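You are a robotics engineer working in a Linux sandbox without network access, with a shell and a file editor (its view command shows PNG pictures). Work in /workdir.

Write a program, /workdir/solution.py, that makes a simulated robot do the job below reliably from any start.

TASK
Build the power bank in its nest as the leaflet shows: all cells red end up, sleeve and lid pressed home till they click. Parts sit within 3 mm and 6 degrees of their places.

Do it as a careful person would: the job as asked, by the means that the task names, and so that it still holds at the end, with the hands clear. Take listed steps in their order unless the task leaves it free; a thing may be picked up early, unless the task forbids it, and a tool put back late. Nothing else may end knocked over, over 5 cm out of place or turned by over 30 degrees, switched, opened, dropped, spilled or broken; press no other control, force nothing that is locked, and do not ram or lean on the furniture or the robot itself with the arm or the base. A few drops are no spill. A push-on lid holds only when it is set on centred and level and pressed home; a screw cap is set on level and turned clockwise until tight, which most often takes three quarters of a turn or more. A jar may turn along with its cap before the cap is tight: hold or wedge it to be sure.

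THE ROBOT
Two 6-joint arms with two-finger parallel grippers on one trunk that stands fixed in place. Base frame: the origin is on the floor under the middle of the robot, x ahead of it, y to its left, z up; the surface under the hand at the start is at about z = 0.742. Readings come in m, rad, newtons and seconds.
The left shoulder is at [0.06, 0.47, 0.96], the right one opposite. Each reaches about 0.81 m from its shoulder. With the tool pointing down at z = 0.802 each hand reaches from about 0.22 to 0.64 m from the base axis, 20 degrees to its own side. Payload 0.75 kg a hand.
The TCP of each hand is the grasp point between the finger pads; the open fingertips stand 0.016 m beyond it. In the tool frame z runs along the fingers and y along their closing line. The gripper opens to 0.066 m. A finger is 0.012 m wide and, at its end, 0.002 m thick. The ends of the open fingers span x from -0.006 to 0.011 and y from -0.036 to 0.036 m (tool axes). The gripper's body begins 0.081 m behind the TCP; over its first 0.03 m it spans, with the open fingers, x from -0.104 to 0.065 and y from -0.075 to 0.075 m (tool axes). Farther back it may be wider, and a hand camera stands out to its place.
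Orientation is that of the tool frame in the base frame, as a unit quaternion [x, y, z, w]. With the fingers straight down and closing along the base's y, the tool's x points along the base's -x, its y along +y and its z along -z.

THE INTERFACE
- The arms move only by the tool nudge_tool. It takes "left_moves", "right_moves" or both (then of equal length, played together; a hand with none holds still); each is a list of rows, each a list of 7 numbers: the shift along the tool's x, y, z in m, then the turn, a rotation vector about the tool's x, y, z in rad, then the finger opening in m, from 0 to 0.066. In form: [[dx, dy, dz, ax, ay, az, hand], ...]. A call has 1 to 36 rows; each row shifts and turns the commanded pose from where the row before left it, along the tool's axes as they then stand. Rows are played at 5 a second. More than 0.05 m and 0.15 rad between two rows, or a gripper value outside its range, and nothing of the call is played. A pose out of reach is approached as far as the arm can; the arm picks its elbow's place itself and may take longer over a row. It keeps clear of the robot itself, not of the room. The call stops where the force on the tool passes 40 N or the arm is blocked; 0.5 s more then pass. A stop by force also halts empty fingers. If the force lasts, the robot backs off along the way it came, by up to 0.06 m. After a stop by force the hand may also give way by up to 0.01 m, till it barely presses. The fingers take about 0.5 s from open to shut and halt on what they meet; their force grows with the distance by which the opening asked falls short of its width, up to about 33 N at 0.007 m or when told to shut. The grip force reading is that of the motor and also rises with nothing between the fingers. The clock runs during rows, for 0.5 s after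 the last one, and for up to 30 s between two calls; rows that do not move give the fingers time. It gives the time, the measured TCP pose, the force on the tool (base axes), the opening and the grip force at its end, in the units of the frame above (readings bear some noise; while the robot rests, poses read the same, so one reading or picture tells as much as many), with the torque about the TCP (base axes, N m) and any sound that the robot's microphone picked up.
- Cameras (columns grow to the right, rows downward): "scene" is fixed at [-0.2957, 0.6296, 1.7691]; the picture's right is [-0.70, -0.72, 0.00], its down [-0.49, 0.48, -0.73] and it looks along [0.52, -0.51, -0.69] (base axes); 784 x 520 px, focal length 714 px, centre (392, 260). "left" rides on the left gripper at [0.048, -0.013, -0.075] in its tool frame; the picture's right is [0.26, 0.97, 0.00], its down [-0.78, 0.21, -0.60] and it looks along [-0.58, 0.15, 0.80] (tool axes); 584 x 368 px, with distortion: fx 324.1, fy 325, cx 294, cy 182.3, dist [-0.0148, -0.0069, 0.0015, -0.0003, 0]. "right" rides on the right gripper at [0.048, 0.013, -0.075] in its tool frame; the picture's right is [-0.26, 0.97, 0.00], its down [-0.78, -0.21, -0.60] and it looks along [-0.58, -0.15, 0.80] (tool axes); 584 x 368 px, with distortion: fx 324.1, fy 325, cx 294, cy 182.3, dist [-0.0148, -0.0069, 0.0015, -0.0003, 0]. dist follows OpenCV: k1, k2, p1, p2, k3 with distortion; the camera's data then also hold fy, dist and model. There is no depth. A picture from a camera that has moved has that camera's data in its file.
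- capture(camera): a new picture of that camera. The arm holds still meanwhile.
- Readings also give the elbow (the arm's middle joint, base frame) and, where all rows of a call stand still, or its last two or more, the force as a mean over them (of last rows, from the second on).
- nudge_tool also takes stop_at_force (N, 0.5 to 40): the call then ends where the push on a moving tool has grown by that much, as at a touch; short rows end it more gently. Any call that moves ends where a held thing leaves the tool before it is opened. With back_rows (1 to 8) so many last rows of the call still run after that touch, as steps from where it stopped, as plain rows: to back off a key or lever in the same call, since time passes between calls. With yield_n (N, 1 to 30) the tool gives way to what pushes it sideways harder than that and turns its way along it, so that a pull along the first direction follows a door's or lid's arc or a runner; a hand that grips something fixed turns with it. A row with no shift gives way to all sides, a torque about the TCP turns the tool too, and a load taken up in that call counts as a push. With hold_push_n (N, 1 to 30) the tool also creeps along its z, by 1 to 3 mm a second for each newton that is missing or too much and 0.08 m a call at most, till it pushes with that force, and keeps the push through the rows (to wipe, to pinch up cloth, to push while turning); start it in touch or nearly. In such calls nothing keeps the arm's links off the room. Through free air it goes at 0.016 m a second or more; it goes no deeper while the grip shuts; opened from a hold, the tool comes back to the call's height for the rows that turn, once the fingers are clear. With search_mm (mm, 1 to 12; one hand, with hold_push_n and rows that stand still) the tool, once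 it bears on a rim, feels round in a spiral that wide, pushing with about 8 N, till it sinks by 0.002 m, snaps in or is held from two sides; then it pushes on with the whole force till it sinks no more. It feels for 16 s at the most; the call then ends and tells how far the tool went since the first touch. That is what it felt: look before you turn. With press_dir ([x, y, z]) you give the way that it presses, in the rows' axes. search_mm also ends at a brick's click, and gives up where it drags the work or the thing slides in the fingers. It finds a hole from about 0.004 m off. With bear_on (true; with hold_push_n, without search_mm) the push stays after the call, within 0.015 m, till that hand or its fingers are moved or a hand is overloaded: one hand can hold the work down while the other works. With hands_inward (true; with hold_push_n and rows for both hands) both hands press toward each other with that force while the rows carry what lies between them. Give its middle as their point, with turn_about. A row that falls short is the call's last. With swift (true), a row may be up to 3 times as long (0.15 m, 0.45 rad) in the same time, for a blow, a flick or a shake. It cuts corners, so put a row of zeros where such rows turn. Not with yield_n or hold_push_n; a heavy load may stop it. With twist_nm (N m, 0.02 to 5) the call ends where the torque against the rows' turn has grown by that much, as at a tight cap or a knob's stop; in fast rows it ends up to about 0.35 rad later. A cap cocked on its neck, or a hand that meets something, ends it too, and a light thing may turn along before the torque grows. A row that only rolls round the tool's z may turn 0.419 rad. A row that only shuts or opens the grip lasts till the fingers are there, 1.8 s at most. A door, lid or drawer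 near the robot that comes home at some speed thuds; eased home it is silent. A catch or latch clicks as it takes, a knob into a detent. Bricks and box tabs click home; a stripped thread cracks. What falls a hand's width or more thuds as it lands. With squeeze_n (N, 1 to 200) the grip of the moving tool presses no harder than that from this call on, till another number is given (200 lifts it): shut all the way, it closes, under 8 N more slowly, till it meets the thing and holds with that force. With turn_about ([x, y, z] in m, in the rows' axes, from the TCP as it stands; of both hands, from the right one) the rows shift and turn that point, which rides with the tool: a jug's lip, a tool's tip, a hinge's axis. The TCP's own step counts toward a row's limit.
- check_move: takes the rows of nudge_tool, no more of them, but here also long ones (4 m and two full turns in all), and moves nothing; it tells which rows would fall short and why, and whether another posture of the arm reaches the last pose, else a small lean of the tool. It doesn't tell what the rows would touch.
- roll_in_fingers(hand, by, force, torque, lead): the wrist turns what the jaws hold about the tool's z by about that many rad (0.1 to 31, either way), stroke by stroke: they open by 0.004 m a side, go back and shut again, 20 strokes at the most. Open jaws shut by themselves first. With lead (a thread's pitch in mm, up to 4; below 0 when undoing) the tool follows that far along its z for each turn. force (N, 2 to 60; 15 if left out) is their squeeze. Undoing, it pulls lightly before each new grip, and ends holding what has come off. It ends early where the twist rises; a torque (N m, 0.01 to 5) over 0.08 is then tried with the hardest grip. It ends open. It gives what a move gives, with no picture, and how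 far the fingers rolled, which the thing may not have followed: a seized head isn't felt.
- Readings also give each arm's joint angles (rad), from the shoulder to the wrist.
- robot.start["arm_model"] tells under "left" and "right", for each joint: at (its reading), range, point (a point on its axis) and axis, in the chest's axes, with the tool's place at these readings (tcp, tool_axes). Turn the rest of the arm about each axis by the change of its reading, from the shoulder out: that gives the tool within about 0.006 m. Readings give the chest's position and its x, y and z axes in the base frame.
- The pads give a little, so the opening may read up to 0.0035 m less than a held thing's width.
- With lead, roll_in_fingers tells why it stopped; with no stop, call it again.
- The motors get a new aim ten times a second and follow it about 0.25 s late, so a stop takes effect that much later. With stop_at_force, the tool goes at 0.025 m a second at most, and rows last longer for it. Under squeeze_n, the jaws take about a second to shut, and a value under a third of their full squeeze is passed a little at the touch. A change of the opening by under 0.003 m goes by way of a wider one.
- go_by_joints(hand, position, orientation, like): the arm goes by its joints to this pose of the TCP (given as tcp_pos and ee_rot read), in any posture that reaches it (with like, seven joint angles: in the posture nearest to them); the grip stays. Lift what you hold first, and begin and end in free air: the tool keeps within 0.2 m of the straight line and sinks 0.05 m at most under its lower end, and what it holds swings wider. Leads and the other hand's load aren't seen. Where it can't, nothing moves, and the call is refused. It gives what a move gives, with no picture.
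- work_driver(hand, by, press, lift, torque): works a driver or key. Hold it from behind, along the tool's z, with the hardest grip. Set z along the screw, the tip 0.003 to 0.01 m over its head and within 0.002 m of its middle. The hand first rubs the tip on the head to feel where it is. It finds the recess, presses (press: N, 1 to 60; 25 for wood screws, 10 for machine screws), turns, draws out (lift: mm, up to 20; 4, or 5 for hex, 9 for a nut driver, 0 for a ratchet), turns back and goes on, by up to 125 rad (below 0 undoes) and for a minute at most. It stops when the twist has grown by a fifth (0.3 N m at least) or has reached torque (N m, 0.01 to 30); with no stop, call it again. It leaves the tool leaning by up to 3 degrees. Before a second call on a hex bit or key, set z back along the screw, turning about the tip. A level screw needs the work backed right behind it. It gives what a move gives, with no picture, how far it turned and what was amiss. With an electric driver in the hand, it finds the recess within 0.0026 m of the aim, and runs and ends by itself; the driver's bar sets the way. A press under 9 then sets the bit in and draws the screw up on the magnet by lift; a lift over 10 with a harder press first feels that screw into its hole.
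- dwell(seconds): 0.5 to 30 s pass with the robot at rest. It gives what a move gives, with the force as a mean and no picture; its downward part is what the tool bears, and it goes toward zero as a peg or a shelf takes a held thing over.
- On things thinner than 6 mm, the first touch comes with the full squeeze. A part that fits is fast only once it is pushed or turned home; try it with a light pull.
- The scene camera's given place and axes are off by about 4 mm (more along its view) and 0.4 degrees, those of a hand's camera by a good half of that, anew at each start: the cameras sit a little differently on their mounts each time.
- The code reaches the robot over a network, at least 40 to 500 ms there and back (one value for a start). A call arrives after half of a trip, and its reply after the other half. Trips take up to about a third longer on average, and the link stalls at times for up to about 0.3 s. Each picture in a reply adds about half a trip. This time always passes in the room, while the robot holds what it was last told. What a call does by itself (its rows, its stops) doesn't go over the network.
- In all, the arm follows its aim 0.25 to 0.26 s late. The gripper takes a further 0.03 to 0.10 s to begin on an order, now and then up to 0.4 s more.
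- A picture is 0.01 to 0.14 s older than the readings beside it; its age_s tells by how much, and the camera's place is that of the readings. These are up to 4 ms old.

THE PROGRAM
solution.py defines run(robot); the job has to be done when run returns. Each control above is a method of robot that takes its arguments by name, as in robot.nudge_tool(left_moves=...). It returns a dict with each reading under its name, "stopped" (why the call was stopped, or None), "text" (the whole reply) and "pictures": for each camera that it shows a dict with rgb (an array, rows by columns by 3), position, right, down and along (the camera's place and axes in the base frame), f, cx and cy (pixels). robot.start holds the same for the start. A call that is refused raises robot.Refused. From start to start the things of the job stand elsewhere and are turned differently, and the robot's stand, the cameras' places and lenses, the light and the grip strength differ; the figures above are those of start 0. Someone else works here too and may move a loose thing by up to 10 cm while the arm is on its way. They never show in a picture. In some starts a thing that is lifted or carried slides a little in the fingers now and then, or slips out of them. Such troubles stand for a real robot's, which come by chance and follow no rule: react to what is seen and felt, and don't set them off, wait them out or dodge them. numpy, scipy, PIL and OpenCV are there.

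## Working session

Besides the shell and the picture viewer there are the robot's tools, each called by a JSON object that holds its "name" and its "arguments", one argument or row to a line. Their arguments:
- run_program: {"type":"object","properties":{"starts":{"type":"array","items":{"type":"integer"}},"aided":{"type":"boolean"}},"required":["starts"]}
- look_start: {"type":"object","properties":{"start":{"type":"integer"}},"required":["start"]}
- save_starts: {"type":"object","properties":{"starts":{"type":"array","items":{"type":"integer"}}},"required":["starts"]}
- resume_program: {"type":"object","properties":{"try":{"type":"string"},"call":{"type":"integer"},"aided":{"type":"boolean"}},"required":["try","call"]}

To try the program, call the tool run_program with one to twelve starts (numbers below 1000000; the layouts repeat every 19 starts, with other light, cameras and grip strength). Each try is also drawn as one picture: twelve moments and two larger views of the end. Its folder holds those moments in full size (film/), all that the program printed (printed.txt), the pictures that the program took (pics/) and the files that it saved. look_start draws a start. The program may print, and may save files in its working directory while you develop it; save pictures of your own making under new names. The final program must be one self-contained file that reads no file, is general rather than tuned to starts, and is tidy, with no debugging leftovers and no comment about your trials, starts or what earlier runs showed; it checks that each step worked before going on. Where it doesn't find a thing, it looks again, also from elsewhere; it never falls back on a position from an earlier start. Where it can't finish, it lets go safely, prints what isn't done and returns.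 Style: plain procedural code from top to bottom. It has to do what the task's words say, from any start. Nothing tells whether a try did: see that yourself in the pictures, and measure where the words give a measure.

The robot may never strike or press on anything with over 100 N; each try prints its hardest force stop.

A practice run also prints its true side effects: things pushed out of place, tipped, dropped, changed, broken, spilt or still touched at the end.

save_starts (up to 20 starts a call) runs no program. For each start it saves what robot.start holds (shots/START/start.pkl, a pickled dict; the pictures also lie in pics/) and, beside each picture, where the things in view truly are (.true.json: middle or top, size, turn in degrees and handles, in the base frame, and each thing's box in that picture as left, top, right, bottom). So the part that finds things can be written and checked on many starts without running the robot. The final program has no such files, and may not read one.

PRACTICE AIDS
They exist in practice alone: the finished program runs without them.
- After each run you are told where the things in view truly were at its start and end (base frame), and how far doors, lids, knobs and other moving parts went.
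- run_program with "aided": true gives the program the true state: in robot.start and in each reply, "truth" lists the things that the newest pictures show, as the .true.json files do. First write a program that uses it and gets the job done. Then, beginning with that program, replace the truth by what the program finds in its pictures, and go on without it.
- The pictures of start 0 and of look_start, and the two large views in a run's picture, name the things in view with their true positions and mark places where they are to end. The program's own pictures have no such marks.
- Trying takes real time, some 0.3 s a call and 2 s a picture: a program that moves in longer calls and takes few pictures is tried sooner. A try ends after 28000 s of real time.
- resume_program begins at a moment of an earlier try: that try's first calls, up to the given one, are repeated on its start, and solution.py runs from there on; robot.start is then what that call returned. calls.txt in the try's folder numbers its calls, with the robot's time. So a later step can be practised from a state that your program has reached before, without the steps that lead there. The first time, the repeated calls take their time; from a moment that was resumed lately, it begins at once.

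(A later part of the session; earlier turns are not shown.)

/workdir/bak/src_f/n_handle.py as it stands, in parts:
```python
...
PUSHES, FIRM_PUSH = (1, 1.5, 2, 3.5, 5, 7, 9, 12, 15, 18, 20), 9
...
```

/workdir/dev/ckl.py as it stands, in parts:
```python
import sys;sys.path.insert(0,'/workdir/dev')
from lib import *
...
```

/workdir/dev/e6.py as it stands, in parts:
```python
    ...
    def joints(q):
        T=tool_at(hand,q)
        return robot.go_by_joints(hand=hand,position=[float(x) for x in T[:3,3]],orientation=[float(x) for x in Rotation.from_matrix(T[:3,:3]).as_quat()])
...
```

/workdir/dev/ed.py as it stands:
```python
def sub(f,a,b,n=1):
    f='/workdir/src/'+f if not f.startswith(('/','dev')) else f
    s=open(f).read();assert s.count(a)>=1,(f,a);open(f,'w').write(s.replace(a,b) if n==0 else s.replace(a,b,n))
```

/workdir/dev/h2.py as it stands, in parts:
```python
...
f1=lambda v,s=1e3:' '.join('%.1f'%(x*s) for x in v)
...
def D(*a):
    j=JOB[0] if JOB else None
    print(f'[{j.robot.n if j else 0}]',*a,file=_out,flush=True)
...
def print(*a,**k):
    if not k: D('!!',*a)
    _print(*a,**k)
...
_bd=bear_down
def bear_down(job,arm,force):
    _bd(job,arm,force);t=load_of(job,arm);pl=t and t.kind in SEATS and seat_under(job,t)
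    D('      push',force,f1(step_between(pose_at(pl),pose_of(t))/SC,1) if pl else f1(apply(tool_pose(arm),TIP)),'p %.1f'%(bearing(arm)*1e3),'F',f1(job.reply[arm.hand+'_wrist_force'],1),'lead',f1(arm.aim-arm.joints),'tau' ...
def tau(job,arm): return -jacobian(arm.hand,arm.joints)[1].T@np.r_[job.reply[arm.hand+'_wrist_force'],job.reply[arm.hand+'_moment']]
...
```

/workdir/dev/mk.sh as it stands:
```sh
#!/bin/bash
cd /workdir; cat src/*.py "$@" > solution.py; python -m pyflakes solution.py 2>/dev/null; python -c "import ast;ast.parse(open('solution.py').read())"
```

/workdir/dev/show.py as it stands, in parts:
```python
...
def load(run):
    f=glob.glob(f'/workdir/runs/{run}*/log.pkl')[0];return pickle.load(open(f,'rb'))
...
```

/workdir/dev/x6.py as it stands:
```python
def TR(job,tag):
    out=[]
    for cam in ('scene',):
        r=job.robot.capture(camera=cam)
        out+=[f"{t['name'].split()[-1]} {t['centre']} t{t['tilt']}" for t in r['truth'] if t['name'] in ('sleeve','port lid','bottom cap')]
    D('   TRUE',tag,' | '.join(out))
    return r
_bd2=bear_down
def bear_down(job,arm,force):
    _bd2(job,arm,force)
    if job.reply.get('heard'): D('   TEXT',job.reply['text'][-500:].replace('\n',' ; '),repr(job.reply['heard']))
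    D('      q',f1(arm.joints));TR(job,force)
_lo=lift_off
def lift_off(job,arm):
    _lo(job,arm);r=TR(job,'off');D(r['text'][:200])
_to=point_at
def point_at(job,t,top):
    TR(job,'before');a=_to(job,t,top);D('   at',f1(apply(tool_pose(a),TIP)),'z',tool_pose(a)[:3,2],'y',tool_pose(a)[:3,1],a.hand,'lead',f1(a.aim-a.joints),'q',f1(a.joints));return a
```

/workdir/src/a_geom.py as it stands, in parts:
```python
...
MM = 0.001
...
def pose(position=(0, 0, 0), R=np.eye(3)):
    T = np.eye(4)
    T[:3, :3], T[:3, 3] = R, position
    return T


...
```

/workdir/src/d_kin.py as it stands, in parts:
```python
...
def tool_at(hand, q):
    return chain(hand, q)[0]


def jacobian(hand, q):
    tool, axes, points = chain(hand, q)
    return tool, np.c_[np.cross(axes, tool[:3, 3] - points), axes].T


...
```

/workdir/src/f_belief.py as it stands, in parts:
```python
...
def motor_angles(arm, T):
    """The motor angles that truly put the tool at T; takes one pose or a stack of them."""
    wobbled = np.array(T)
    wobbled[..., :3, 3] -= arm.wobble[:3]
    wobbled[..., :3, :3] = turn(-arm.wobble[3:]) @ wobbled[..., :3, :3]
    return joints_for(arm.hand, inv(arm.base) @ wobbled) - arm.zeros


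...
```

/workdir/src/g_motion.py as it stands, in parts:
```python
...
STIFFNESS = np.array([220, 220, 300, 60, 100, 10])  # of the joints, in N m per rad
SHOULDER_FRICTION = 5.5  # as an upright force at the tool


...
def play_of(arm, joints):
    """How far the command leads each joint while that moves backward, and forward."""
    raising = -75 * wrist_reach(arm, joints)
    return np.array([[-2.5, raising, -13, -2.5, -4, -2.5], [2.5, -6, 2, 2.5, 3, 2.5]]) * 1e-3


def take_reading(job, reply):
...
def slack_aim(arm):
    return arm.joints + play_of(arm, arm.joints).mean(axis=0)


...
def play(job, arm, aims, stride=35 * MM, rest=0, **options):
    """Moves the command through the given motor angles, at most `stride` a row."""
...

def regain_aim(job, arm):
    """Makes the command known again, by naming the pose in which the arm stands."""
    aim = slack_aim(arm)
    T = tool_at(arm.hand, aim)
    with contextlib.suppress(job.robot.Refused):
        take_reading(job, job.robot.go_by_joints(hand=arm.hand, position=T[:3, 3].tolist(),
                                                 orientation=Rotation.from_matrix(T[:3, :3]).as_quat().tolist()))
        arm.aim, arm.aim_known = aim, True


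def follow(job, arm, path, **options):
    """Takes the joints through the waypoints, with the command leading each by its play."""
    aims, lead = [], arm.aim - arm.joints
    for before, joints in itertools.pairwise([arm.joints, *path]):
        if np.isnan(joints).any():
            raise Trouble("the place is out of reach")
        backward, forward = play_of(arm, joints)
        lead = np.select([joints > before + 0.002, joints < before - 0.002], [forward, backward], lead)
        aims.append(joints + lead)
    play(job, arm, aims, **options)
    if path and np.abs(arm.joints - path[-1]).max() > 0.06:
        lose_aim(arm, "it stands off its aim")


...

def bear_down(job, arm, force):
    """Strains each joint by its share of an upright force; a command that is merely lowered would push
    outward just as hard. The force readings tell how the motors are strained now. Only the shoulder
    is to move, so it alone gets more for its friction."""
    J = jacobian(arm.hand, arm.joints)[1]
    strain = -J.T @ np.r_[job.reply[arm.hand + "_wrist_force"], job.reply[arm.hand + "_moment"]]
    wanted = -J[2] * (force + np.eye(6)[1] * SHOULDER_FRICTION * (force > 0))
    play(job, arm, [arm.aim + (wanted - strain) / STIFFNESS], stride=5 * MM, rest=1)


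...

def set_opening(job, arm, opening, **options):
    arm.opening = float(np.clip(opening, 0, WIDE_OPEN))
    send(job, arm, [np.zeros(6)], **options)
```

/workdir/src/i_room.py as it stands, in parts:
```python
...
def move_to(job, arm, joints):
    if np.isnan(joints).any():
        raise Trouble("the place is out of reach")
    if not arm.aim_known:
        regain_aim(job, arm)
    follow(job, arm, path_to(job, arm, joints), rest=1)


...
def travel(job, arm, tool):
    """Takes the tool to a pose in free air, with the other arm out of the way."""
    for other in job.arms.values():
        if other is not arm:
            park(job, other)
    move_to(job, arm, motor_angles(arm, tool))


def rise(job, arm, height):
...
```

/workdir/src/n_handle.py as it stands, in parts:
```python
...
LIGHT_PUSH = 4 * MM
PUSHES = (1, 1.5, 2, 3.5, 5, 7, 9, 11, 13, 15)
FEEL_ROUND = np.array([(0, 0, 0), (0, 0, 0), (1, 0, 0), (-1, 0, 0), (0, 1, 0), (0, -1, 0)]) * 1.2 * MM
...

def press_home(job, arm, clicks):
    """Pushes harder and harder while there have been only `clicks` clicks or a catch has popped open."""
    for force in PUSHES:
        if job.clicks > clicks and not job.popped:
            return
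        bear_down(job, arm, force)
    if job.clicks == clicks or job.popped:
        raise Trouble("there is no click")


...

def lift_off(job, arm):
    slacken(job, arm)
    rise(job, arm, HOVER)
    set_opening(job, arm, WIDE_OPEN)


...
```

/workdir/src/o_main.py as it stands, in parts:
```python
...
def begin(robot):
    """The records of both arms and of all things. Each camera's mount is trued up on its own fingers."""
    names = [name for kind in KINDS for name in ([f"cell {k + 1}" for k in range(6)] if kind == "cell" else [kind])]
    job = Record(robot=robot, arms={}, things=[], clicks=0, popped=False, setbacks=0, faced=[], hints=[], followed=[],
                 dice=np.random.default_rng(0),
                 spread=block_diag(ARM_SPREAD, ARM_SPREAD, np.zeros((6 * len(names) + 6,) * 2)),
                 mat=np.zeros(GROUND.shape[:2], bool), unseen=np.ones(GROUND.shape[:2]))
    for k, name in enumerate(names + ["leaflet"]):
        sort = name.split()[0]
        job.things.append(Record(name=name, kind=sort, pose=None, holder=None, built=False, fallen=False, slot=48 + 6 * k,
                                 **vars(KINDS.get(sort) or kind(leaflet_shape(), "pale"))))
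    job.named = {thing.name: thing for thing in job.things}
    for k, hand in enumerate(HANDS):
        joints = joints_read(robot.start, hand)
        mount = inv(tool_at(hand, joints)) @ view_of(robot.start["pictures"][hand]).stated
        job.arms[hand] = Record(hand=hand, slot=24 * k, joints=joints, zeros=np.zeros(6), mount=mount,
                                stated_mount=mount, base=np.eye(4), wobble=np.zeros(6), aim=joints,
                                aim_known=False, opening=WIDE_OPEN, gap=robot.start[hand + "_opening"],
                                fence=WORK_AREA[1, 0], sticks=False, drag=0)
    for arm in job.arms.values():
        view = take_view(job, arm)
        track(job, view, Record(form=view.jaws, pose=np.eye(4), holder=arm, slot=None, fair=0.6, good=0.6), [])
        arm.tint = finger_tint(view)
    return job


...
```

```bash
cd /workdir; cat src/f_belief.py; cat src/c_parts.py
```

```text
# ----------------------------------------------------------------------------
# Belief. One Kalman filter holds the errors of both arms and of all things.
# Each arm has 24 of them: joint zeros, camera mount, base, and a small wobble
# of the tool that fades as the arm moves on. Each thing has six.
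# ----------------------------------------------------------------------------

def spread_of(shift, angle):
    """A pose covariance from standard deviations in millimetres and degrees."""
    return np.diag(np.r_[np.broadcast_to(shift, 3) * MM, np.broadcast_to(angle, 3) * DEG] ** 2)


def free_axes(thing, T, shift, tilt, yaw):
    """A covariance for a thing at T that leaves out any turn about a round thing's own axis."""
    spread = spread_of(shift, (tilt, tilt, yaw))
    if thing.folds == ROUND:
        across = np.eye(3) - np.outer(T[:3, 2], T[:3, 2])
        spread[3:, 3:] = across @ spread[3:, 3:] @ across
    return spread


WOBBLE = spread_of(0.2, 0.08)
ARM_SPREAD = block_diag(np.eye(6) * (2 * DEG) ** 2, spread_of(3, 0.3), spread_of(2.5, 0.3), WOBBLE)


def carried_to(origin, point):
    """Turns a step about `origin` into the same step about `point`."""
    X = np.eye(6)
    X[:3, 3:] = np.cross(np.eye(3), point - origin).T
    return X


def tool_pose(arm, joints=None):
    """Where the tool truly is at these motor angles; at the present ones if none are given."""
    return moved(arm.base @ tool_at(arm.hand, (arm.joints if joints is None else joints) + arm.zeros), arm.wobble)


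def motor_angles(arm, T):
    """The motor angles that truly put the tool at T; takes one pose or a stack of them."""
    wobbled = np.array(T)
    wobbled[..., :3, 3] -= arm.wobble[:3]
    wobbled[..., :3, :3] = turn(-arm.wobble[3:]) @ wobbled[..., :3, :3]
    return joints_for(arm.hand, inv(arm.base) @ wobbled) - arm.zeros


def pose_of(thing):
    """A thing's pose in the base frame. While it is held, its own record is in the tool frame."""
    return tool_pose(thing.holder) @ thing.pose if thing.holder else thing.pose


def tool_errors(job, arm, point):
    """How the filter's errors move a point that rides on the tool."""
    tool, J = jacobian(arm.hand, arm.joints + arm.zeros)
    rows = np.zeros((6, len(job.spread)))
    X = carried_to(tool[:3, 3], point)
    rows[:, arm.slot:arm.slot + 24] = np.c_[X @ J, np.zeros((6, 6)), carried_to(SHOULDER[arm.hand], point), X]
    return rows


def errors_in_view(job, arm, thing):
    """How the filter's errors move a thing against this arm's camera."""
    point, tool = pose_of(thing)[:3, 3], tool_pose(arm)
    rows = -tool_errors(job, arm, point)
    rows[:, arm.slot + 6:arm.slot + 12] = -carried_to((tool @ arm.mount)[:3, 3], point) @ np.kron(np.eye(2), tool[:3, :3])
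    if thing.holder:
        rows += tool_errors(job, thing.holder, point)
    if thing.slot is not None:
        axes = tool_pose(thing.holder)[:3, :3] if thing.holder else np.eye(3)
        rows[:, thing.slot:thing.slot + 6] = np.kron(np.eye(2), axes)
    return rows


def believe(job, thing, T, spread, holder=None):
    """Starts a thing's estimate anew."""
    own = slice(thing.slot, thing.slot + 6)
    thing.pose, thing.holder = T, holder
    job.spread[own, :] = job.spread[:, own] = 0
    job.spread[own, own] = spread


def believe_on(job, thing, base, offset, spread):
    """Starts a thing's estimate at an offset from another thing, whose errors it then shares."""
    believe(job, thing, base.pose @ offset, spread)
    own, other = slice(thing.slot, thing.slot + 6), slice(base.slot, base.slot + 6)
    X = carried_to(base.pose[:3, 3], thing.pose[:3, 3])
    job.spread[own, :] += X @ job.spread[other, :]
    job.spread[:, own] += job.spread[:, other] @ X.T


def doubt(job, thing, spread):
    """Allows for a thing having been shifted a little."""
    job.spread[thing.slot:thing.slot + 6, thing.slot:thing.slot + 6] += spread


def set_joints(job, arm, joints):
    keep = np.exp(-size(joints - arm.joints) / 0.5)
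    own = slice(arm.slot + 18, arm.slot + 24)
    arm.joints, arm.wobble = joints, arm.wobble * keep
    job.spread[own, :] *= keep
    job.spread[:, own] *= keep
    job.spread[own, own] += (1 - keep * keep) * WOBBLE


def correct(job, errors):
    for arm in job.arms.values():
        zeros, mount, base, wobble = errors[arm.slot:arm.slot + 24].reshape(4, 6)
        shoulder = pose(SHOULDER[arm.hand])
        arm.zeros, arm.mount, arm.wobble = arm.zeros + zeros, moved(arm.mount, mount), arm.wobble + wobble
        arm.base = moved(shoulder, base) @ inv(shoulder) @ arm.base
    for thing in job.things:
        if thing.pose is not None:
            thing.pose = moved(thing.pose, errors[thing.slot:thing.slot + 6])


def absorb(job, view, thing, fit):
    """Takes a fit into the filter. A second pass and some added doubt make up for large corrections."""
    seen = inv(view.pose) @ fit.pose
    rows = errors_in_view(job, view.arm, thing)
    gain = job.spread @ rows.T @ np.linalg.inv(np.eye(6) + fit.knowledge @ rows @ job.spread @ rows.T)
    total = np.zeros(len(job.spread))
    for _ in range(2):
        miss = step_between(pose_of(thing), view.pose @ seen) + rows @ total
        errors = gain @ (fit.knowledge @ miss + fit.gradient) - total
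        correct(job, errors)
        total += errors
        view.pose = tool_pose(view.arm) @ view.arm.mount
    job.spread -= gain @ fit.knowledge @ rows @ job.spread
    job.spread = (job.spread + job.spread.T) / 2 + np.diag((0.04 * total) ** 2)
# ----------------------------------------------------------------------------
# The kit, the things around it and the gripper, as shapes.
# ----------------------------------------------------------------------------

TABLE, MAT = 0.742, 0.7415
SIDES = (1, -1)
POCKETS = [(x, y) for x in (-22, 0, 22) for y in (-11, 11)]
SWITCH = (0, -11.5)
TIP = np.array([3.6, 0, 16.0]) * MM
TIP_HALF_WIDTH = 4.9 * MM
WIDE_OPEN = 66 * MM


def block(x, y, length, width, radius, z0, z1, inside=EITHER, weight=1.0):
    return solid(x, y, length, width, radius, z0, z1) + rim(x, y, length, width, radius, z1, inside, weight)


def cylinder(diameter, height, weight=1.0):
    radius = diameter / 2
    return (block(0, 0, diameter, diameter, radius, 0, height, EITHER, weight) + ring(0, 0, diameter, 0)
            + flanks(0, 0, diameter, diameter, radius, 0, height))


def board(length, width):
    return block(0, 0, length, width, 2.3, 0, 1.6) + underside(rim(0, 0, length, width, 2.3, 0))


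def nest_shape():
    """The nest's origin is the middle of its plate's top; the yellow stripe lies toward -y."""
    pieces = block(0, 0, 110, 92, 5, -6.5, -0.9, BRIGHTER) + rim(0, -40.35, 60.6, 8.3, 0, 0)
    for k in SIDES:
        pieces += solid(k * 66, 0, 22, 23.5, 0, -6.5, -3.7) + solid(k * 68, 0, 9, 9, 4.5, -3.7, -1)
        pieces += line((k * 77, -11, -3.7), (k * 77, 11, -3.7), (-k, 0, 0), BRIGHTER)
        for m in SIDES:
            pieces += line((k * 57, m * 11.75, -3.7), (k * 76, m * 11.75, -3.7), (0, -m, 0), BRIGHTER)
            pieces += block(k * 41.8, m * 23.65, 4.75, 18.8, 0, 0, 3.2, BRIGHTER, 0.5)
            pieces += block(k * 30.7, m * 30.55, 14.7, 4.75, 0, 0, 3.2, BRIGHTER, 0.5)
    return shape(pieces)


def cap_shape():
    return shape(block(0, 0, 76, 54, 3.5, 0, 7) + rim(0, 0, 76, 54, 3.5, 0, EITHER, 0.5)
                 + rim(0, 0, 72.3, 50.2, 2.2, 13) + rim(0, 0, 69.4, 47.5, 0, 13, DARKER)
                 + rim(0, 0, 69.4, 47.5, 0, 7, BRIGHTER, 0.5) + walls(72.3, 50.2, 1.4, 7, 13, 1))


def green_shape():
    pieces = board(67.5, 45.6)
    for x, y in POCKETS:
        pieces += ring(x, y, 9.5, 2.46, BRIGHTER)
    return shape(pieces)


def cage_shape():
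    pieces = (rim(0, 0, 68, 46, 2.5, 36, BRIGHTER) + rim(0, 0, 68, 46, 2.5, 0, BRIGHTER, 0.3)
              + flanks(0, 0, 68, 46, 2.5, 0, 36, BRIGHTER) + walls(68, 46, 2.3, 0, 36, 2)
              + solid(0, 0, 66, 2.6, 0, 0, 36))
    for x, y in POCKETS:
        pieces += rim(x, y, 19.35, 19.35, 0, 36, DARKER) + underside(rim(x, y, 19.35, 19.35, 0, 0, DARKER))
    for k in SIDES:
        pieces += solid(k * 11, 0, 2.6, 44, 0, 0, 36) + block(k * 11, 0, 4, 4, 2, 36, 79.5, BRIGHTER)
        pieces += flanks(k * 11, 0, 4, 4, 2, 36, 79, EITHER, 0.7)
    return shape(pieces)


def cell_shape():
    return shape(cylinder(18.3, 63.6, 0.5) + block(0, 0, 15.65, 15.65, 7.825, 63.6, 64.5, EITHER, 2)
                 + ring(0, 0, 8, 65))


def blue_shape():
    pieces = board(66, 44)
    for k in SIDES:
        pieces += ring(k * 11, 0, 5.6, 1.6, DARKER, 2) + block(k * 27, 0, 4.9, 36, 0, 1.6, 6.7)
        pieces += rim(k * 27, 0, 4.9, 36, 0, 1.6, DARKER, 0.5) + underside(ring(k * 11, 0, 5.6, 0))
    for x, y in POCKETS:
        pieces += underside(ring(x, y, 9.5, -0.9, BRIGHTER))
    return shape(pieces)


def red_shape():
    pieces = (board(66, 44) + block(-22, -11, 9.5, 9.5, 0, 1.6, 2.4)
              + block(22, -11, 9, 9, 0, 1.6, 5.7) + block(*SWITCH, 7.9, 7.9, 0, 1.6, 3.65, BRIGHTER)
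              + block(*SWITCH, 4.8, 4.8, 2.4, 3.65, 7.35, DARKER))
    for k in SIDES:
        pieces += ring(k * 11, 0, 5.55, 1.6, DARKER, 2) + block(k * 19, 12, 14.7, 7.25, 0, 1.6, 10.1, BRIGHTER)
        pieces += underside(ring(k * 11, 0, 5.55, 0))
    return shape(pieces)


def button_shape():
    return shape(cylinder(12, 10) + block(0, 0, 9.9, 9.9, 4.95, 10, 11.5) + underside(ring(0, 0, 10, 0, DARKER)))


def sleeve_shape():
    return shape(rim(0, 0, 76, 53.9, 4.2, 79.4, BRIGHTER) + rim(0, 0, 72.75, 50.7, 2.7, 79.4, DARKER)
                 + rim(0, 0, 76, 53.9, 4.2, 0, EITHER, 0.7) + flanks(0, 0, 76, 53.9, 4.2, 0, 79.4)
                 + rim(0, 0, 72.75, 50.7, 2.7, 0) + walls(76, 54, 1.6, 0, 79.4, 3))


def lid_shape():
    def holes(z, inside):
        return ring(*SWITCH, 14.5, z, inside) + rim(19, 12, 15.25, 7.8, 0, z, inside) + rim(-19, 12, 15.25, 7.8, 0, z, inside)

    pieces = (block(0, 0, 76, 54, 4.3, 11.4, 13) + holes(13, DARKER) + walls(76, 54, 3.2, 4, 11.4, 3)
              + walls(72.3, 50.2, 1.4, 0, 4, 1))
    pieces += underside(holes(11.3, EITHER) + rim(0, 0, 76, 54, 4.3, 4, EITHER, 0.5) + rim(0, 0, 72.3, 50.2, 2.2, 0, EITHER, 0.3)
                        + rim(0, 0, 69.4, 47.5, 0, 0, DARKER) + rim(0, 0, 69.4, 47.5, 0, 11.3, BRIGHTER, 0.3))
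    for k in range(4):
        pieces += ring(14.2 + 4.57 * k, -12, 2.9, 13, BRIGHTER)
    return shape(pieces)


def stand_shape():
    pieces = block(0, 0, 250, 44, 5, 0, 23)
    for k in range(6):
        pieces += ring(40 * k - 100, 0, 20, 23, DARKER)
    return shape(pieces)


def leaflet_shape():
    """A tent card whose printed face looks toward -y."""
    return shape(hull([(k * 210, y, z) for k in SIDES for y, z in ((-96, 0), (96, 0), (0, 265))]))


def finger_solids(side, gap):
    """A finger's blade and its root, in the tool frame; `gap` is the opening in millimetres."""
    blade = [(-1.3, 0, 16), (8.5, 0, 16), (-1.3, 2.2, 16), (8.5, 2.2, 16), (-26, 6.4, -50), (22, 6.4, -50),
             (-22, 27, -50), (22, 27, -50), (-16, 21.5, -30), (17.8, 21.5, -30)]
    root = [(x, y, z) for x, z in ((-26, -50), (-22, -78), (22, -78), (31, -56), (31, -46), (20, -34))
            for y in (6.4, 28)]
    return [piece for part in (blade, root) for piece in hull([(x, side * (y + gap / 2), z) for x, y, z in part])]


@lru_cache(64)
def jaws_shape(gap):
    pieces = []
    for k in SIDES:
        y = k * gap / 2
        pieces += finger_solids(k, gap)
        pieces += line((-1.3, y - k * 0.1, 16), (-14.05, y + k * 3.35, -20), (0.3, k, 0), DARKER)
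        pieces += line((8.52, y + k * 2.2, 16), (14.85, y + k * 15.25, -15), (-1, 0, -0.3), DARKER)
        pieces += line((-0.3, y - k * 0.1, 16), (7.5, y - k * 0.1, 16), (0, k, -1), DARKER, 2)
    return shape(pieces)


def hand_shape():
    """The gripper without its fingers: rail, camera, front bracket and wrist."""
    return shape(solid(-3, 0, 68, 152, 0, -108, -75) + solid(48, 0, 38, 50, 0, -100, -67)
                 + solid(-82, 0, 74, 52, 0, -145, -94) + solid(-12, 0, 76, 76, 0, -215, -105))


HAND = hand_shape()
DECK = shape(solid(0, 0, 370, 1300, 0, 800, 838) + solid(0, 470, 350, 150, 0, 820, 915)
             + solid(0, -470, 350, 150, 0, 820, 915))


def kind(form, colour, width=0, height=0, tips=(), folds=1, fair=0.6, good=0.75, foot=(-0.5, 1), marks=()):
    """A part's body has this `width` and `height`, and is gripped with the fingertips at one of the
    heights `tips`. It looks the same after 1 / `folds` of a turn. A fit needs a support of `fair` where
    the thing is expected, and of `good` elsewhere. `foot` is its likely height over the mat with the
    doubt of that, and `marks` are points of a telling colour."""
    return Record(form=form, cloud=cloud_on(form), colour=colour, width=width * MM, height=height * MM,
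                  tips=np.array(tips) * MM, folds=folds, fair=fair, good=good, foot=np.array(foot) * MM, marks=marks)


def dots(colour, xs, ys, z):
    return [(colour, np.array([(x, y, z) for x in xs for y in ys]) * MM)]


ROUND = 24
KINDS = {
    "nest": kind(nest_shape(), "grey", good=0.7, foot=(6.4, 0.5), marks=dots("yellow", (-20, 0, 20), (-40.4,), 0)),
    "stand": kind(stand_shape(), "grey", folds=2, good=0.87),
    "cage": kind(cage_shape(), "grey", 46, 36, (18,), 2, good=0.82),
    "lid": kind(lid_shape(), "dark", 54, 13, (5.5,), fair=0.5),
    "green": kind(green_shape(), "green", 45.6, 1.6, (-1.5,), 2, foot=(12, 4)),
    "blue": kind(blue_shape(), "blue", 44, 1.6, (-3, 0, -1.5), 2, good=0.68, foot=(13, 4)),
    "red": kind(red_shape(), "red", 44, 1.6, (-2.5, 0, -1.5), foot=(12, 4)),
    "sleeve": kind(sleeve_shape(), "teal", 54, 79.4, (55, 35), 2, good=0.65),
    "cap": kind(cap_shape(), "dark", 54, 13, (2.5, 4.5), 2, fair=0.42, good=0.62),
    "cell": kind(cell_shape(), "green", 18.3, 65, (52, 44, 34, 16), ROUND, fair=0.5, good=0.66, foot=(1.5, 3),
                 marks=dots("red", (-4.2, 4.2), (-4.2, 4.2), 64.5)),
    "button": kind(button_shape(), "orange", 12, 11.5, (4,), ROUND, fair=0.5, good=0.66),
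}
```

```bash
cd /workdir; cat > dev/leads.py <<'EOF'
import sys,pickle,glob,numpy as np
sys.path.insert(0,'/workdir')
import types
class R(types.SimpleNamespace): pass
class U(pickle.Unpickler):
    def find_class(s,m,n):
        try: return super().find_class(m,n)
        except Exception: return R
np.set_printoptions(precision=1,suppress=True,linewidth=200)
for run in sys.argv[1:]:
    job,LOG,V=U(open(glob.glob(f'/workdir/runs/{run}*/log.pkl')[0],'rb')).load()
    print(run,len(LOG))
    seg=[];prev=None
    for k,(h,a,q,m,b) in enumerate(LOG):
        if prev is None or h!=prev[0] or np.abs(q-prev[1]).max()>0.15: seg.append([])
        seg[-1].append((h,a,q));prev=(h,q)
    for s in seg[::2]:
        L=np.array([a-q for h,a,q in s])*1e3
        print(s[0][0][0],len(s),'q',np.round(s[0][2][:3],2),'lo',L.min(0),'hi',L.max(0))
EOF
python dev/leads.py 039_start52 039_start49
```

```text
039_start52 365
r 6 q [0.9 0.8 1.2] lo [  2.2  -7.6 -17.2   3.3 -12.7  -8.5] hi [ 3.7 -3.4  3.9 15.1 -5.1  1. ]
l 7 q [-0.5  0.7  1.5] lo [ -2.2 -16.5  -8.9   2.4 -16.2  -5.2] hi [ 2.5 -3.7  6.2  6.4 -1.5  1.4]
l 10 q [0.1 0.4 2.2] lo [ -2.5 -15.2  -5.8 -13.4  -7.9   1.9] hi [ 3.8 -0.7  9.  -3.3  1.7 12.7]
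l 11 q [-0.9  0.9  1.1] lo [ -3.  -24.9  -8.5  -4.3 -13.7  -6.2] hi [  2.9 -11.2   9.2  -1.3  -1.8   0.1]
r 10 q [0.5 0.7 1.6] lo [ -2.5 -12.5 -16.1  -0.4 -13.5  -8.6] hi [ 4.2 -3.8  5.4  6.3 -0.   6.4]
l 12 q [-0.8  0.2  2.1] lo [ -6.9  -8.7   3.3   1.1 -13.9  -3.5] hi [ 5.2 -1.6 10.6  4.2 -6.6  3.1]
l 7 q [-0.2  0.3  2. ] lo [ -3.9  -7.8  -6.7  -2.5 -14.2  -8.4] hi [-1.  -4.2  8.   3.8 -4.9  1.3]
r 5 q [0.7 0.4 1.8] lo [-2.1 -5.7 -6.9  0.7 -8.5  2. ] hi [ 0.1  1.1 -1.1  6.3 -3.5  4.9]
l 6 q [-0.2  0.3  2. ] lo [-3.9 -9.5  2.7 -4.8 -7.1 -4.4] hi [ 0.7 -2.4  8.8 -2.7 -3.4 -1.7]
l 6 q [-0.9  0.4  1.8] lo [ -5.  -10.5  -0.6   0.2  -5.3  -3.6] hi [-1.7 -5.4  4.2  2.5  0.2 -1.1]
l 6 q [-1.   0.5  1.7] lo [-3.3 -9.4 -5.  -1.8 -5.8 -8.5] hi [-0.2 -5.4  2.7  1.7 -2.1  1.1]
l 10 q [-0.2  0.5  1.7] lo [-3.1 -9.5 -4.1 -8.4 -6.  -2.2] hi [ 3.9 -3.1  4.6 -2.8  2.2 10.3]
r 6 q [0.2 0.5 1.8] lo [  1.2  -0.3 -21.3   5.7  -3.   -8.3] hi [  5.    1.6 -16.9  12.5   4.4   3.6]
r 12 q [-0.   0.5  1.9] lo [ -3.8   0.5 -19.1   7.6  -3.8 -11.3] hi [ 7.2  4.7 -0.9 16.   3.2  1.8]
r 7 q [0.6 0.6 1.7] lo [ -1.1  -5.5 -17.    4.2  -5.1  -8.6] hi [ 3.1 -1.7 -7.2 11.   2.4 -1.4]
r 10 q [0.7 0.5 1.7] lo [ -6.3  -3.2 -24.5   6.6  -0.7 -12.2] hi [ 1.   4.  -9.2 11.5  9.7 -2.4]
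r 7 q [0.3 0.5 1.9] lo [  4.5   3.7 -20.9   6.6  -5.4  -1. ] hi [  8.9   9.5 -15.7  10.2   5.7   3.3]
039_start49 267
r 6 q [0.6 0.6 1.6] lo [  1.   -7.4 -15.8   2.9  -6.9  -3.1] hi [ 5.2 -0.1 -1.   6.3 -0.3  3.5]
r 5 q [0.4 0.6 1.7] lo [ -2.  -10.   -7.4   4.9  -5.5  -9.6] hi [ 0.8 -4.8  1.5 10.6 -0.1 -2.6]
l 14 q [-0.3  0.7  1.4] lo [ -4.  -12.8 -18.6  -4.1 -13.8  -3.8] hi [ 5.6 -3.4 10.4  9.1  8.6  9. ]
l 6 q [-0.2  0.4  1.9] lo [ -3.2 -10.5   0.7  -1.3 -11.6  -3.6] hi [ 0.6 -5.1 10.9  0.2  1.5  0.8]
r 4 q [1.1 0.7 1.3] lo [ -2.2 -14.    1.4  -9.4 -10.1   0.8] hi [ 3.4 -9.4  5.9  1.8 -1.8  8.9]
l 7 q [-0.3  0.5  1.8] lo [-2.8 -6.5 -4.4 -6.5 -5.4  0.3] hi [ 2.7  1.1  0.6 -1.5  2.   6.1]
l 5 q [-1.   0.5  1.7] lo [  2.5 -10.1  -0.7  -2.1  -5.   -1. ] hi [ 3.4 -6.7  3.7  2.5  1.4  5.1]
l 5 q [-0.7  0.6  1.6] lo [-0.7 -9.  -9.9 -9.7 -4.6 -0.6] hi [ 3.8 -2.3 -7.4 -2.9  6.   7. ]
l 5 q [-0.3  0.7  1.5] lo [ -2.4  -8.9  -4.2  -9.8 -11.8   1.1] hi [ 2.4 -6.2  2.2 -1.1 -1.4 11.4]
r 8 q [0.2 0.5 1.8] lo [ -5.  -11.8  -6.4  -2.1  -5.5  -5.7] hi [ 6.1 -8.2 11.6  8.   2.5  3.9]
r 6 q [-0.1  0.5  1.9] lo [ -6.4 -11.4 -11.2   0.1  -6.1  -2.7] hi [ 2.  -4.4  7.5  5.   3.1  4.8]
r 5 q [0.7 0.7 1.5] lo [ -2.8 -12.  -12.2  -1.8  -5.7  -8.3] hi [ 1.  -5.9  0.7  7.1  1.2  7.3]
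r 7 q [0.1 0.3 2. ] lo [ -2.8 -10.5   4.8  -4.5  -8.9  -0.4] hi [ 1.1 -6.9 12.1 -1.1  1.3  2.3]
r 4 q [0.1 0.3 2.4] lo [ -4.9  -5.2  10.3  12.8 -11.2 -16.7] hi [ -2.7  -2.7  11.1  17.3  -4.1 -12.3]
```

```bash
cd /workdir; grep -n "== sleeve" -A75 runs/039_start49/dbg.txt | cut -c1-190 | tail -60
```

```text
500-[529]   look107r: nest 0.77/0.5/0.0
501-[529]     load 0.87/0.8 True
502-[529]        -0.7 -0.9 -102.6 p -20.2 s 5.8 F 1.1 -49.9 19.6
503-[530]        -0.3 -0.3 -97.2 p -19.7 s 3.1 F 1.4 -50.1 21.3
504-[531]        0.4 -0.2 -93.4 p -20.4 s 2.5 F 0.9 -49.3 17.4
505-[532]        -0.3 0.0 -92.7 p -18.6 s 2.2 F -1.1 -47.1 19.0
506-[534]     load 0.84/0.8 True
507-[534]   look108r: sleeve 0.84/0.8/0.0 nest 0.79/0.4/0.0
508-[534]        0.4 1.5 -88.7 p -20.5 s 0.0 F 0.3 -45.6 10.5
509-[535]        0.2 1.1 -89.2 p -20.1 s 2.5 F 2.7 -42.1 5.3
510-[536]        -0.3 0.6 -89.7 p -17.1 s 2.5 F 3.4 -36.7 5.0
511-[537]        -1.8 -0.4 -89.8 p -14.6 s 0.0 F 3.9 -35.0 9.4
512-[538]        -0.3 0.7 -86.8 p -17.5 s 2.5 F 5.2 -39.7 8.9
513-[539]        0.1 1.3 -83.8 p -18.0 s 2.5  6.3 -36.7 1.7
514-[540]        0.0 0.4 -84.1 p -15.2 s 2.5  6.1 -32.3 2.8
515-[541]        0.0 -0.9 -84.3 p -12.6 s 2.5  4.4 -29.8 6.5
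516-[542]        -0.5 -1.3 -84.1 p -10.3 s 2.5  -1.5 -29.6 12.6
517-[543]        -0.7 -1.2 -83.6 p -8.3 s 2.5  -2.1 -31.2 22.1
518-[544]        -1.8 0.7 -80.2 p -9.2 s 8.0  -0.3 -29.3 16.5
519-[545]        -3.3 -0.0 -77.4 p -4.0 s 8.0  4.0 -23.1 21.3
520-[546]        -3.0 -0.7 -71.2 p -2.3 s 6.3  5.1 -18.7 18.6
521-[547]        -1.8 -1.2 -65.0 p -2.2 s 6.2  5.1 -16.4 14.9
522-[548]        -2.3 -1.9 -58.3 p -2.6 s 6.6  5.1 -21.9 24.0
523-[549]        -2.4 -2.5 -52.4 p -1.9 s 5.9  4.9 -22.7 27.8
524-[550]        -1.6 -2.6 -47.2 p -1.2 s 5.2  3.5 -17.6 20.4
525-[551]        -0.1 -2.0 -42.0 p -1.2 s 5.2  -2.4 -15.2 16.1
526-[552]        -1.9 -1.2 -35.7 p -2.3 s 6.3  -0.9 -18.6 18.7
527-[553]        -1.5 -0.9 -29.6 p -2.0 s 6.0  2.2 -16.7 16.1
528-[554]        -2.2 -1.3 -23.8 p -1.8 s 5.8  3.0 -18.3 19.8
529-[555]        -2.2 -1.8 -17.1 p -2.7 s 6.7  2.9 -20.8 21.5
530-[556]        -2.2 -1.6 -10.7 p -2.4 s 4.4  2.7 -20.4 22.4
531-[557]        -2.2 -1.8 -7.5 p -1.2 s 2.8  3.6 -19.1 23.6
532-[558]        -2.5 -3.0 -7.0 p 0.9 s 2.5  3.7 -15.2 22.2
533-[559]        -2.7 -3.8 -6.6 p 3.0 s 1.0  -1.8 -11.2 20.4
534-[560]        -2.6 -4.0 -6.5 p 3.9 s 0.1  -1.1 -10.3 20.5
535-[561]        -2.6 -3.9 -6.2 p 3.7 s 0.3  -3.0 -10.5 20.3
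536-[562]   at 2.6 3.9 6.2 1.9 -1.0 0.3 lift 0.002 p 4.0
537-[563]       push 1 2.6 3.9 6.2 1.9 -1.0 0.3 p 3.1 F -2.5 -3.1 8.1 lead 0.0 -3.3 2.8 -7.4 2.9 0.0
538-[564]       push 1.5 2.6 3.9 6.2 1.8 -0.8 0.3 p 4.2 F -6.1 -6.2 7.0 lead 1.1 -6.8 13.6 -7.5 -7.5 -2.2
539-[565]       push 2 2.6 3.9 6.1 1.8 -0.7 0.2 p 5.2 F -4.4 -3.9 8.3 lead 0.0 -0.5 4.0 -8.6 3.2 -0.9
540-[566]       push 3.5 2.6 3.9 6.0 1.8 -0.7 0.2 p 8.3 F -2.7 -3.1 10.1 lead -0.0 3.4 5.6 -10.0 4.0 0.0
541-[567]       push 5 2.5 3.8 6.0 1.8 -0.6 0.1 p 11.5 F -1.3 -1.1 11.2 lead 0.2 7.3 8.1 -12.1 3.5 -2.3
542-[568]       push 7 2.5 3.6 5.9 1.8 -0.5 -0.1 p 15.6 F -0.6 -0.6 14.1 lead 0.6 12.7 10.2 -14.1 4.2 -3.1
543-[569]       push 9 2.8 3.4 5.8 1.8 -0.4 -0.3 p 19.8 F -7.2 -6.4 15.5 lead 1.1 18.3 11.8 -17.1 6.5 -2.7
544-[570]       push 12 2.7 3.1 5.5 1.7 -0.0 -0.7 p 25.8 F -7.4 -6.2 17.6 lead 0.6 23.5 21.3 -17.5 1.4 -9.2
545-[571]       push 15 3.0 2.3 4.5 1.5 0.5 -1.2 p 31.4 F -9.5 -8.1 23.2 lead 1.7 29.7 26.9 -20.5 0.7 -12.5
546-[572]    heard snap
547-[572]       push 18 0.2 1.3 -2.7 0.9 0.7 -0.5 p 31.4 F -8.1 -6.6 22.9 lead -2.8 31.5 23.0 -22.6 7.8 9.3
548-[579]   look109r: nest 0.99/0.2/0.0 sleeve 0.83/0.6/1.3
549-[579]   OFF sleeve red -0.1 -0.8 75.2 yaw -0.7 0.92/0.9
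550-[579]   OFF sleeve button -11.3 -0.7 79.3 yaw 1.4 0.77/1.0
551-[579]   way lid  seat  right cost 4.2 final True tilt 24 camup True tip 0.0 0.0 7.5 lift 2 to 453.7 -1.4 831.6 t 0.3
552-[579] == lid at 319.8 -336.0 748.8 yaw -86 tilt 0 right final True t 825
553-[581]   look110r: lid 0.90/1.0/0.4
554-[584]   look111r: lid 0.86/0.9/0.0
555-[584]        -2.4 0.2 -21.4 p 0.4 s 7.6 F -2.7 -4.4 10.4
556-[585]        -0.4 -0.8 -13.7 p 0.3 s 6.8 F -3.5 -3.2 11.1
557-[586]        0.2 -0.8 -6.9 p 0.3 s 3.4 F -4.9 -2.7 10.4
558-[587]        1.0 -0.1 -2.7 p -0.4 s 2.5 F -4.6 -5.2 10.3
559-[591]   look112r: 
```

```bash
cd /workdir; cat > dev/x7.py <<'EOF'
_cdt=check_table
def wiggle(job,arm,tag):
    base=arm.aim.copy();W=[]
    for k in (2,3,4,0,-3,-4,-5,0):
        play(job,arm,[base+k*np.array([3,-6,8,5,5,10])*1e-3],rest=2);W.append(arm.aim-arm.joints)
    W=np.array(W);s=np.array([1,-1,1,1,1,1])
    D('   WIG',tag,'up',f1(W[2]),'| down',f1(W[6]),'| centre',f1((W[2]+W[6])/2),'| model',f1(play_of(arm,arm.joints).mean(0)))
def check_table(job,arm,thing,close=False):
    _cdt(job,arm,thing,close)
    if thing.kind=='lid' and not close:
        wiggle(job,arm,'before')
        T=tool_at(arm.hand,arm.aim);t=job.reply['t'];q=arm.joints
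        take_reading(job, job.robot.go_by_joints(hand=arm.hand, position=T[:3, 3].tolist(),orientation=Rotation.from_matrix(T[:3, :3]).as_quat().tolist()))
        D('   GO',job.reply['t']-t,f1(arm.joints-q),job.reply['text'][:300].replace('\n',' ; '))
        wiggle(job,arm,'after')
        if thing.pose[2,3]>0.8: raise KeyError('end')
EOF
dev/mk.sh dev/h2.py dev/state.py dev/x7.py
```

```text
(no output)
```

{"name": "resume_program", "arguments": {
  "try": "039_start52",
  "call": 791
}}

```text
start 52: the program ran to its end; ended at 1195 s after 70 calls; force stops 0; side effects: none; picture: runs/044_start52/film.png
truly, at the start (base frame, m): bottom cap middle [0.35, 0.066, 0.749], turned 158.0 degrees; green contact board middle [0.464, -0.172, 0.756], turned -91.0 degrees; cell cage middle [0.316, 0.276, 0.782], turned -110.0 degrees; cell middle [0.338, 0.376, 0.774], turned -140.0 degrees; cell middle [0.465, 0.305, 0.779], turned -50.0 degrees; cell middle [0.33, 0.205, 0.774], turned 128.0 degrees; cell middle [0.56, 0.248, 0.749], turned 87.0 degrees; cell middle [0.328, 0.153, 0.774], turned -123.0 degrees; cell middle [0.412, 0.063, 0.756], turned -12.0 degrees; blue contact board middle [0.463, -0.272, 0.759], turned -91.0 degrees; red control board middle [0.461, -0.372, 0.76], turned -91.0 degrees; power button middle [0.357, -0.181, 0.748], turned 125.0 degrees; sleeve middle [0.323, -0.094, 0.781], turned -55.0 degrees; port lid middle [0.35, -0.362, 0.749], turned 4.0 degrees; board rest middle [0.463, -0.272, 0.748], turned -91.0 degrees; leaflet middle [0.622, -0.008, 0.873], turned -92.0 degrees
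truly, at the end (base frame, m): bottom cap middle [0.45, 0.001, 0.755], turned -90.0 degrees; red control board middle [0.451, 0.0, 0.836], turned -90.0 degrees; power button middle [0.44, 0.0, 0.84], turned 11.0 degrees; sleeve middle [0.45, 0.001, 0.795], turned -89.0 degrees; port lid middle [0.45, 0.0, 0.839], turned -89.0 degrees; leaflet middle [0.622, -0.008, 0.873], turned -92.0 degrees; cell stand middle [0.464, 0.245, 0.753], turned -90.0 degrees; board rest middle [0.463, -0.272, 0.748], turned -91.0 degrees; charger middle [0.293, -0.675, 0.753], turned -90.0 degrees; cable box middle [0.39, -0.675, 0.749], turned -92.0 degrees
leg)
                                                                                                                                                                  ~~~~~~^^^^^^^^^
  File "solution.py", line 2271, in carry
    arm = press_lid(job, thing)
  File "solution.py", line 2411, in press_lid
    D('  LID rests',f1(step_between(pose_at(seats_for(job,'lid')[0]),lid.pose)/SC,1));return _pl(job,lid)
                                                                                             ~~~^^^^^^^^^
  File "solution.py", line 2057, in press_lid
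    arm = point_at(job, lid, np.array([0, 3 * MM, lid.height]))
  File "solution.py", line 2030, in point_at
    check_table(job, arm, thing)
    ~~~~~~~~~~~^^^^^^^^^^^^^^^^^
  File "solution.py", line 2525, in check_table
    if thing.pose[2,3]>0.8: raise KeyError('end')
                            ^^^^^^^^^^^^^^^^^^^^^
KeyError: 'end'

lid | calls 861 views 8 cpu 5
```

```bash
cd /workdir; grep -E "WIG|GO|REFUS" runs/044_start52/dbg.txt | cut -c1-420
```

```text
[801]    WIG before up 6.7 -16.5 -10.5 10.2 5.7 -0.9 | down -0.4 3.1 -23.0 4.5 -1.9 -10.6 | centre 3.1 -6.7 -16.7 7.4 1.9 -5.8 | model 0.0 -18.0 -5.5 0.0 -0.5 0.0
[802]    GO 0.8999999999998636 0.5 0.1 0.5 7.1 3.0 4.6 t: 1121.6 ; left_tcp_pos: [0.276, 0.4491, 1.0091] ; left_ee_rot: [0.048, 0.996, -0.005, 0.07] ; left_wrist_force: [0.3, 0.3, 0.3] ; left_moment: [-0.01, 0.01, 0.0] ; left_opening: 0.0661 ; left_finger_force: 0.0 ; left_joint angles: [0.093, -0.559, 0.0, 2.26, 0.005, 1.302, -0.005] ; left_elbow: [-0.048, 0.4801, 1.2
[810]    WIG after up 2.3 -29.2 4.4 4.5 3.8 3.9 | down -0.8 -5.4 -10.1 -2.9 -2.2 -5.1 | centre 0.7 -17.3 -2.9 0.8 0.8 -0.6 | model 0.0 -18.2 -5.5 0.0 -0.5 0.0
[852]    WIG before up 2.0 -33.8 -3.9 2.5 2.6 -4.1 | down -3.2 -7.9 -12.7 -4.2 -10.7 -2.8 | centre -0.6 -20.8 -8.3 -0.8 -4.1 -3.4 | model 0.0 -22.4 -5.5 0.0 -0.5 0.0
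[853]    GO 0.900000000000091 0.0 -0.5 0.5 0.0 0.2 -0.0 t: 1185.2 ; left_tcp_pos: [0.4495, 0.0023, 0.8921] ; left_ee_rot: [0.753, -0.6, 0.212, 0.167] ; left_wrist_force: [12.4, -13.1, -4.2] ; left_moment: [-0.22, -0.22, 0.16] ; left_opening: 0.0661 ; left_finger_force: 0.1 ; left_joint angles: [0.785, 0.672, 0.0, 1.222, 0.389, 0.808, 2.374] ; left_elbow: [0.225, 0.3052,
[861]    WIG after up 2.4 -41.1 -0.6 -0.8 1.6 1.7 | down -2.0 -9.4 -12.2 -6.6 -5.0 -3.3 | centre 0.2 -25.2 -6.4 -3.7 -1.7 -0.8 | model 0.0 -22.4 -5.5 0.0 -0.5 0.0
```

```bash
cd /workdir; cp -r src bak/src_g; cat dev/ed.py; cat > /tmp/e.py <<'EOF'
import sys;sys.path.insert(0,'/workdir/dev')
from ed import sub
g='src/g_motion.py'
s=open(g).read()
a=s.index('def bear_down');b=s.index('def set_opening')
s=s[:a]+'''def bear_down(job, arm, anchor, force):
    """Strains each joint by its share of an upright force; a command that is merely lowered would push outward
    just as hard. Only the shoulder moves. The other joints keep the angles `anchor`, in the middle of their play."""
    aim = anchor + play_of(arm, anchor).mean(axis=0)
    aim[1] = arm.joints[1] + play_of(arm, anchor)[1, 1]
    play(job, arm, [aim - force * jacobian(arm.hand, arm.joints)[1][2] / STIFFNESS], stride=5 * MM)


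def slacken(job, arm):
    """Takes the strain out of the command, so that the arm does not spring aside when it is freed."""
    play(job, arm, [slack_aim(arm)], stride=8 * MM)


'''+s[b:]
a=s.index('def regain_aim');b=s.index('def follow')
s=s[:a]+'''def name_aim(job, arm, aim):
    """Sets the command outright, by naming its pose. As a sum of steps it drifts, and a stop loses it."""
    T = tool_at(arm.hand, aim)
    with contextlib.suppress(job.robot.Refused):
        take_reading(job, job.robot.go_by_joints(
            hand=arm.hand, position=T[:3, 3].tolist(), orientation=Rotation.from_matrix(T[:3, :3]).as_quat().tolist(),
            like=list(job.reply[arm.hand + "_joint angles"])))
        arm.aim, arm.aim_known = aim, True


'''+s[b:]
s=s.replace('SHOULDER_FRICTION = 5.5  # as an upright force at the tool\n','')
open(g,'w').write(s)
sub('src/i_room.py','        regain_aim(job, arm)\n','        name_aim(job, arm, slack_aim(arm))\n')
sub('src/i_room.py','    move_to(job, arm, motor_angles(arm, tool))\n','    move_to(job, arm, motor_angles(arm, tool))\n    name_aim(job, arm, arm.aim)\n')
sub('src/o_main.py','job = Record(robot=robot, arms={},','job = Record(robot=robot, reply=robot.start, arms={},')
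n='src/n_handle.py'
sub(n,'''def press_home(job, arm, clicks):
    """Pushes harder and harder while there have been only `clicks` clicks or a catch has popped open."""
    for force in PUSHES:
        if job.clicks > clicks and not job.popped:
            return
        bear_down(job, arm, force)
''','''def press_home(job, arm, clicks, least=0):
    """Pushes harder and harder: up to the force `least`, and on from there while
    there have been only `clicks` clicks or a catch has popped open."""
    anchor = arm.joints
    for force in PUSHES:
        if force > least and job.clicks > clicks and not job.popped:
            return
        bear_down(job, arm, anchor, force)
''')
sub(n,'''def lift_off(job, arm):
    slacken(job, arm)
''','''def lift_off(job, arm):
    """The shoulder alone takes the fingertips off what they bear on, so that they do not drag it."""
    slacken(job, arm)
    follow(job, arm, [arm.joints - np.eye(6)[1] * 0.012], stride=6 * MM)
''')
sub(n,'        press_home(job, arm, clicks)\n    finally','        press_home(job, arm, clicks, FIRM_PUSH)\n    finally')
sub(n,'PUSHES = (1, 1.5, 2, 3.5, 5, 7, 9, 11, 13, 15)','PUSHES, FIRM_PUSH = (1, 1.5, 2, 3.5, 5, 7, 9, 11, 13, 15, 17), 11')
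sub('dev/h2.py','''def bear_down(job,arm,force):
    _bd(job,arm,force);''','''def bear_down(job,arm,anchor,force):
    _bd(job,arm,anchor,force);''')
sub('dev/h2.py',",'tau',f1(tau(job,arm),1))",",'dq',f1(arm.joints-anchor))")
sub('dev/x6.py','''def bear_down(job,arm,force):
    _bd2(job,arm,force)''','''def bear_down(job,arm,anchor,force):
    _bd2(job,arm,anchor,force)''')
sub('dev/x6.py',"D('      q',f1(arm.joints));","")
EOF
python /tmp/e.py; grep -n "regain_aim" src/*.py dev/h2.py; dev/mk.sh dev/h2.py dev/state.py dev/x6.py
```

```text
def sub(f,a,b,n=1):
    f='/workdir/src/'+f if not f.startswith(('/','dev')) else f
    s=open(f).read();assert s.count(a)>=1,(f,a);open(f,'w').write(s.replace(a,b) if n==0 else s.replace(a,b,n))
src/i_room.py:108:        regain_aim(job, arm)Traceback (most recent call last):
  File "/tmp/e.py", line 34, in <module>
    sub('src/i_room.py','        regain_aim(job, arm)\n','        name_aim(job, arm, slack_aim(arm))\n')
    ~~~^^^^^^^^^^^^^^^^^^^^^^^^^^^^^^^^^^^^^^^^^^^^^^^^^^^^^^^^^^^^^^^^^^^^^^^^^^^^^^^^^^^^^^^^^^^^^^^^^
  File "/workdir/dev/ed.py", line 3, in sub
    s=open(f).read();assert s.count(a)>=1,(f,a);open(f,'w').write(s.replace(a,b) if n==0 else s.replace(a,b,n))
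      ~~~~^^^
FileNotFoundError: [Errno 2] No such file or directory: '/workdir/src/src/i_room.py'
```

{"name": "resume_program", "arguments": {
  "try": "039_start52",
  "call": 791,
  "aided": true
}}

```text
start 52: the program ran to its end; ended at 1170 s after 53 calls; force stops 0; side effects: none; picture: runs/045_start52/film.png
truly, at the start (base frame, m): bottom cap middle [0.35, 0.066, 0.749], turned 158.0 degrees; green contact board middle [0.464, -0.172, 0.756], turned -91.0 degrees; cell cage middle [0.316, 0.276, 0.782], turned -110.0 degrees; cell middle [0.338, 0.376, 0.774], turned -140.0 degrees; cell middle [0.465, 0.305, 0.779], turned -50.0 degrees; cell middle [0.33, 0.205, 0.774], turned 128.0 degrees; cell middle [0.56, 0.248, 0.749], turned 87.0 degrees; cell middle [0.328, 0.153, 0.774], turned -123.0 degrees; cell middle [0.412, 0.063, 0.756], turned -12.0 degrees; blue contact board middle [0.463, -0.272, 0.759], turned -91.0 degrees; red control board middle [0.461, -0.372, 0.76], turned -91.0 degrees; power button middle [0.357, -0.181, 0.748], turned 125.0 degrees; sleeve middle [0.323, -0.094, 0.781], turned -55.0 degrees; port lid middle [0.35, -0.362, 0.749], turned 4.0 degrees; board rest middle [0.463, -0.272, 0.748], turned -91.0 degrees; leaflet middle [0.622, -0.008, 0.873], turned -92.0 degrees
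truly, at the end (base frame, m): bottom cap middle [0.45, 0.0, 0.755], turned -90.0 degrees; red control board middle [0.45, 0.0, 0.836], turned -90.0 degrees; power button middle [0.439, 0.0, 0.84], turned 11.0 degrees; sleeve middle [0.45, 0.0, 0.795], turned -89.0 degrees; port lid middle [0.45, 0.001, 0.839], turned -89.0 degrees; leaflet middle [0.622, -0.008, 0.873], turned -92.0 degrees; cell stand middle [0.464, 0.245, 0.753], turned -90.0 degrees; board rest middle [0.463, -0.272, 0.748], turned -91.0 degrees; charger middle [0.293, -0.675, 0.753], turned -90.0 degrees; cable box middle [0.39, -0.675, 0.749], turned -92.0 degrees
        ~~~~~~^^^^^^^^^
  File "solution.py", line 2268, in carry
    arm = press_lid(job, thing)
  File "solution.py", line 2408, in press_lid
    D('  LID rests',f1(step_between(pose_at(seats_for(job,'lid')[0]),lid.pose)/SC,1));return _pl(job,lid)
                                                                                             ~~~^^^^^^^^^
  File "solution.py", line 2056, in press_lid
    press_home(job, arm, clicks)
    ~~~~~~~~~~^^^^^^^^^^^^^^^^^^
  File "solution.py", line 1986, in press_home
    bear_down(job, arm, force)
    ~~~~~~~~~^^^^^^^^^^^^^^^^^
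  File "solution.py", line 2516, in bear_down
    _bd2(job,arm,force)
    ~~~~^^^^^^^^^^^^^^^
  File "solution.py", line 2396, in bear_down
    _bd(job,arm,force);t=load_of(job,arm);pl=t and t.kind in SEATS and seat_under(job,t)
    ~~~^^^^^^^^^^^^^^^
TypeError: bear_down() missing 1 required positional argument: 'force'

lid | calls 844 views 8 cpu 5
```

```bash
cd /workdir; sed -i "s#f='/workdir/src/'+f if not f.startswith(('/','dev')) else f#f='/workdir/src/'+f if not f.startswith(('/','dev','src')) else f#" dev/ed.py; cp bak/src_g/g_motion.py src/; python /tmp/e.py && grep -n "regain_aim" src/*.py dev/h2.py; dev/mk.sh dev/h2.py dev/state.py dev/x6.py; grep -n "def bear_down" solution.py
```

```text
934:def bear_down(job, arm, anchor, force):
2400:def bear_down(job,arm,anchor,force):
2520:def bear_down(job,arm,anchor,force):
```

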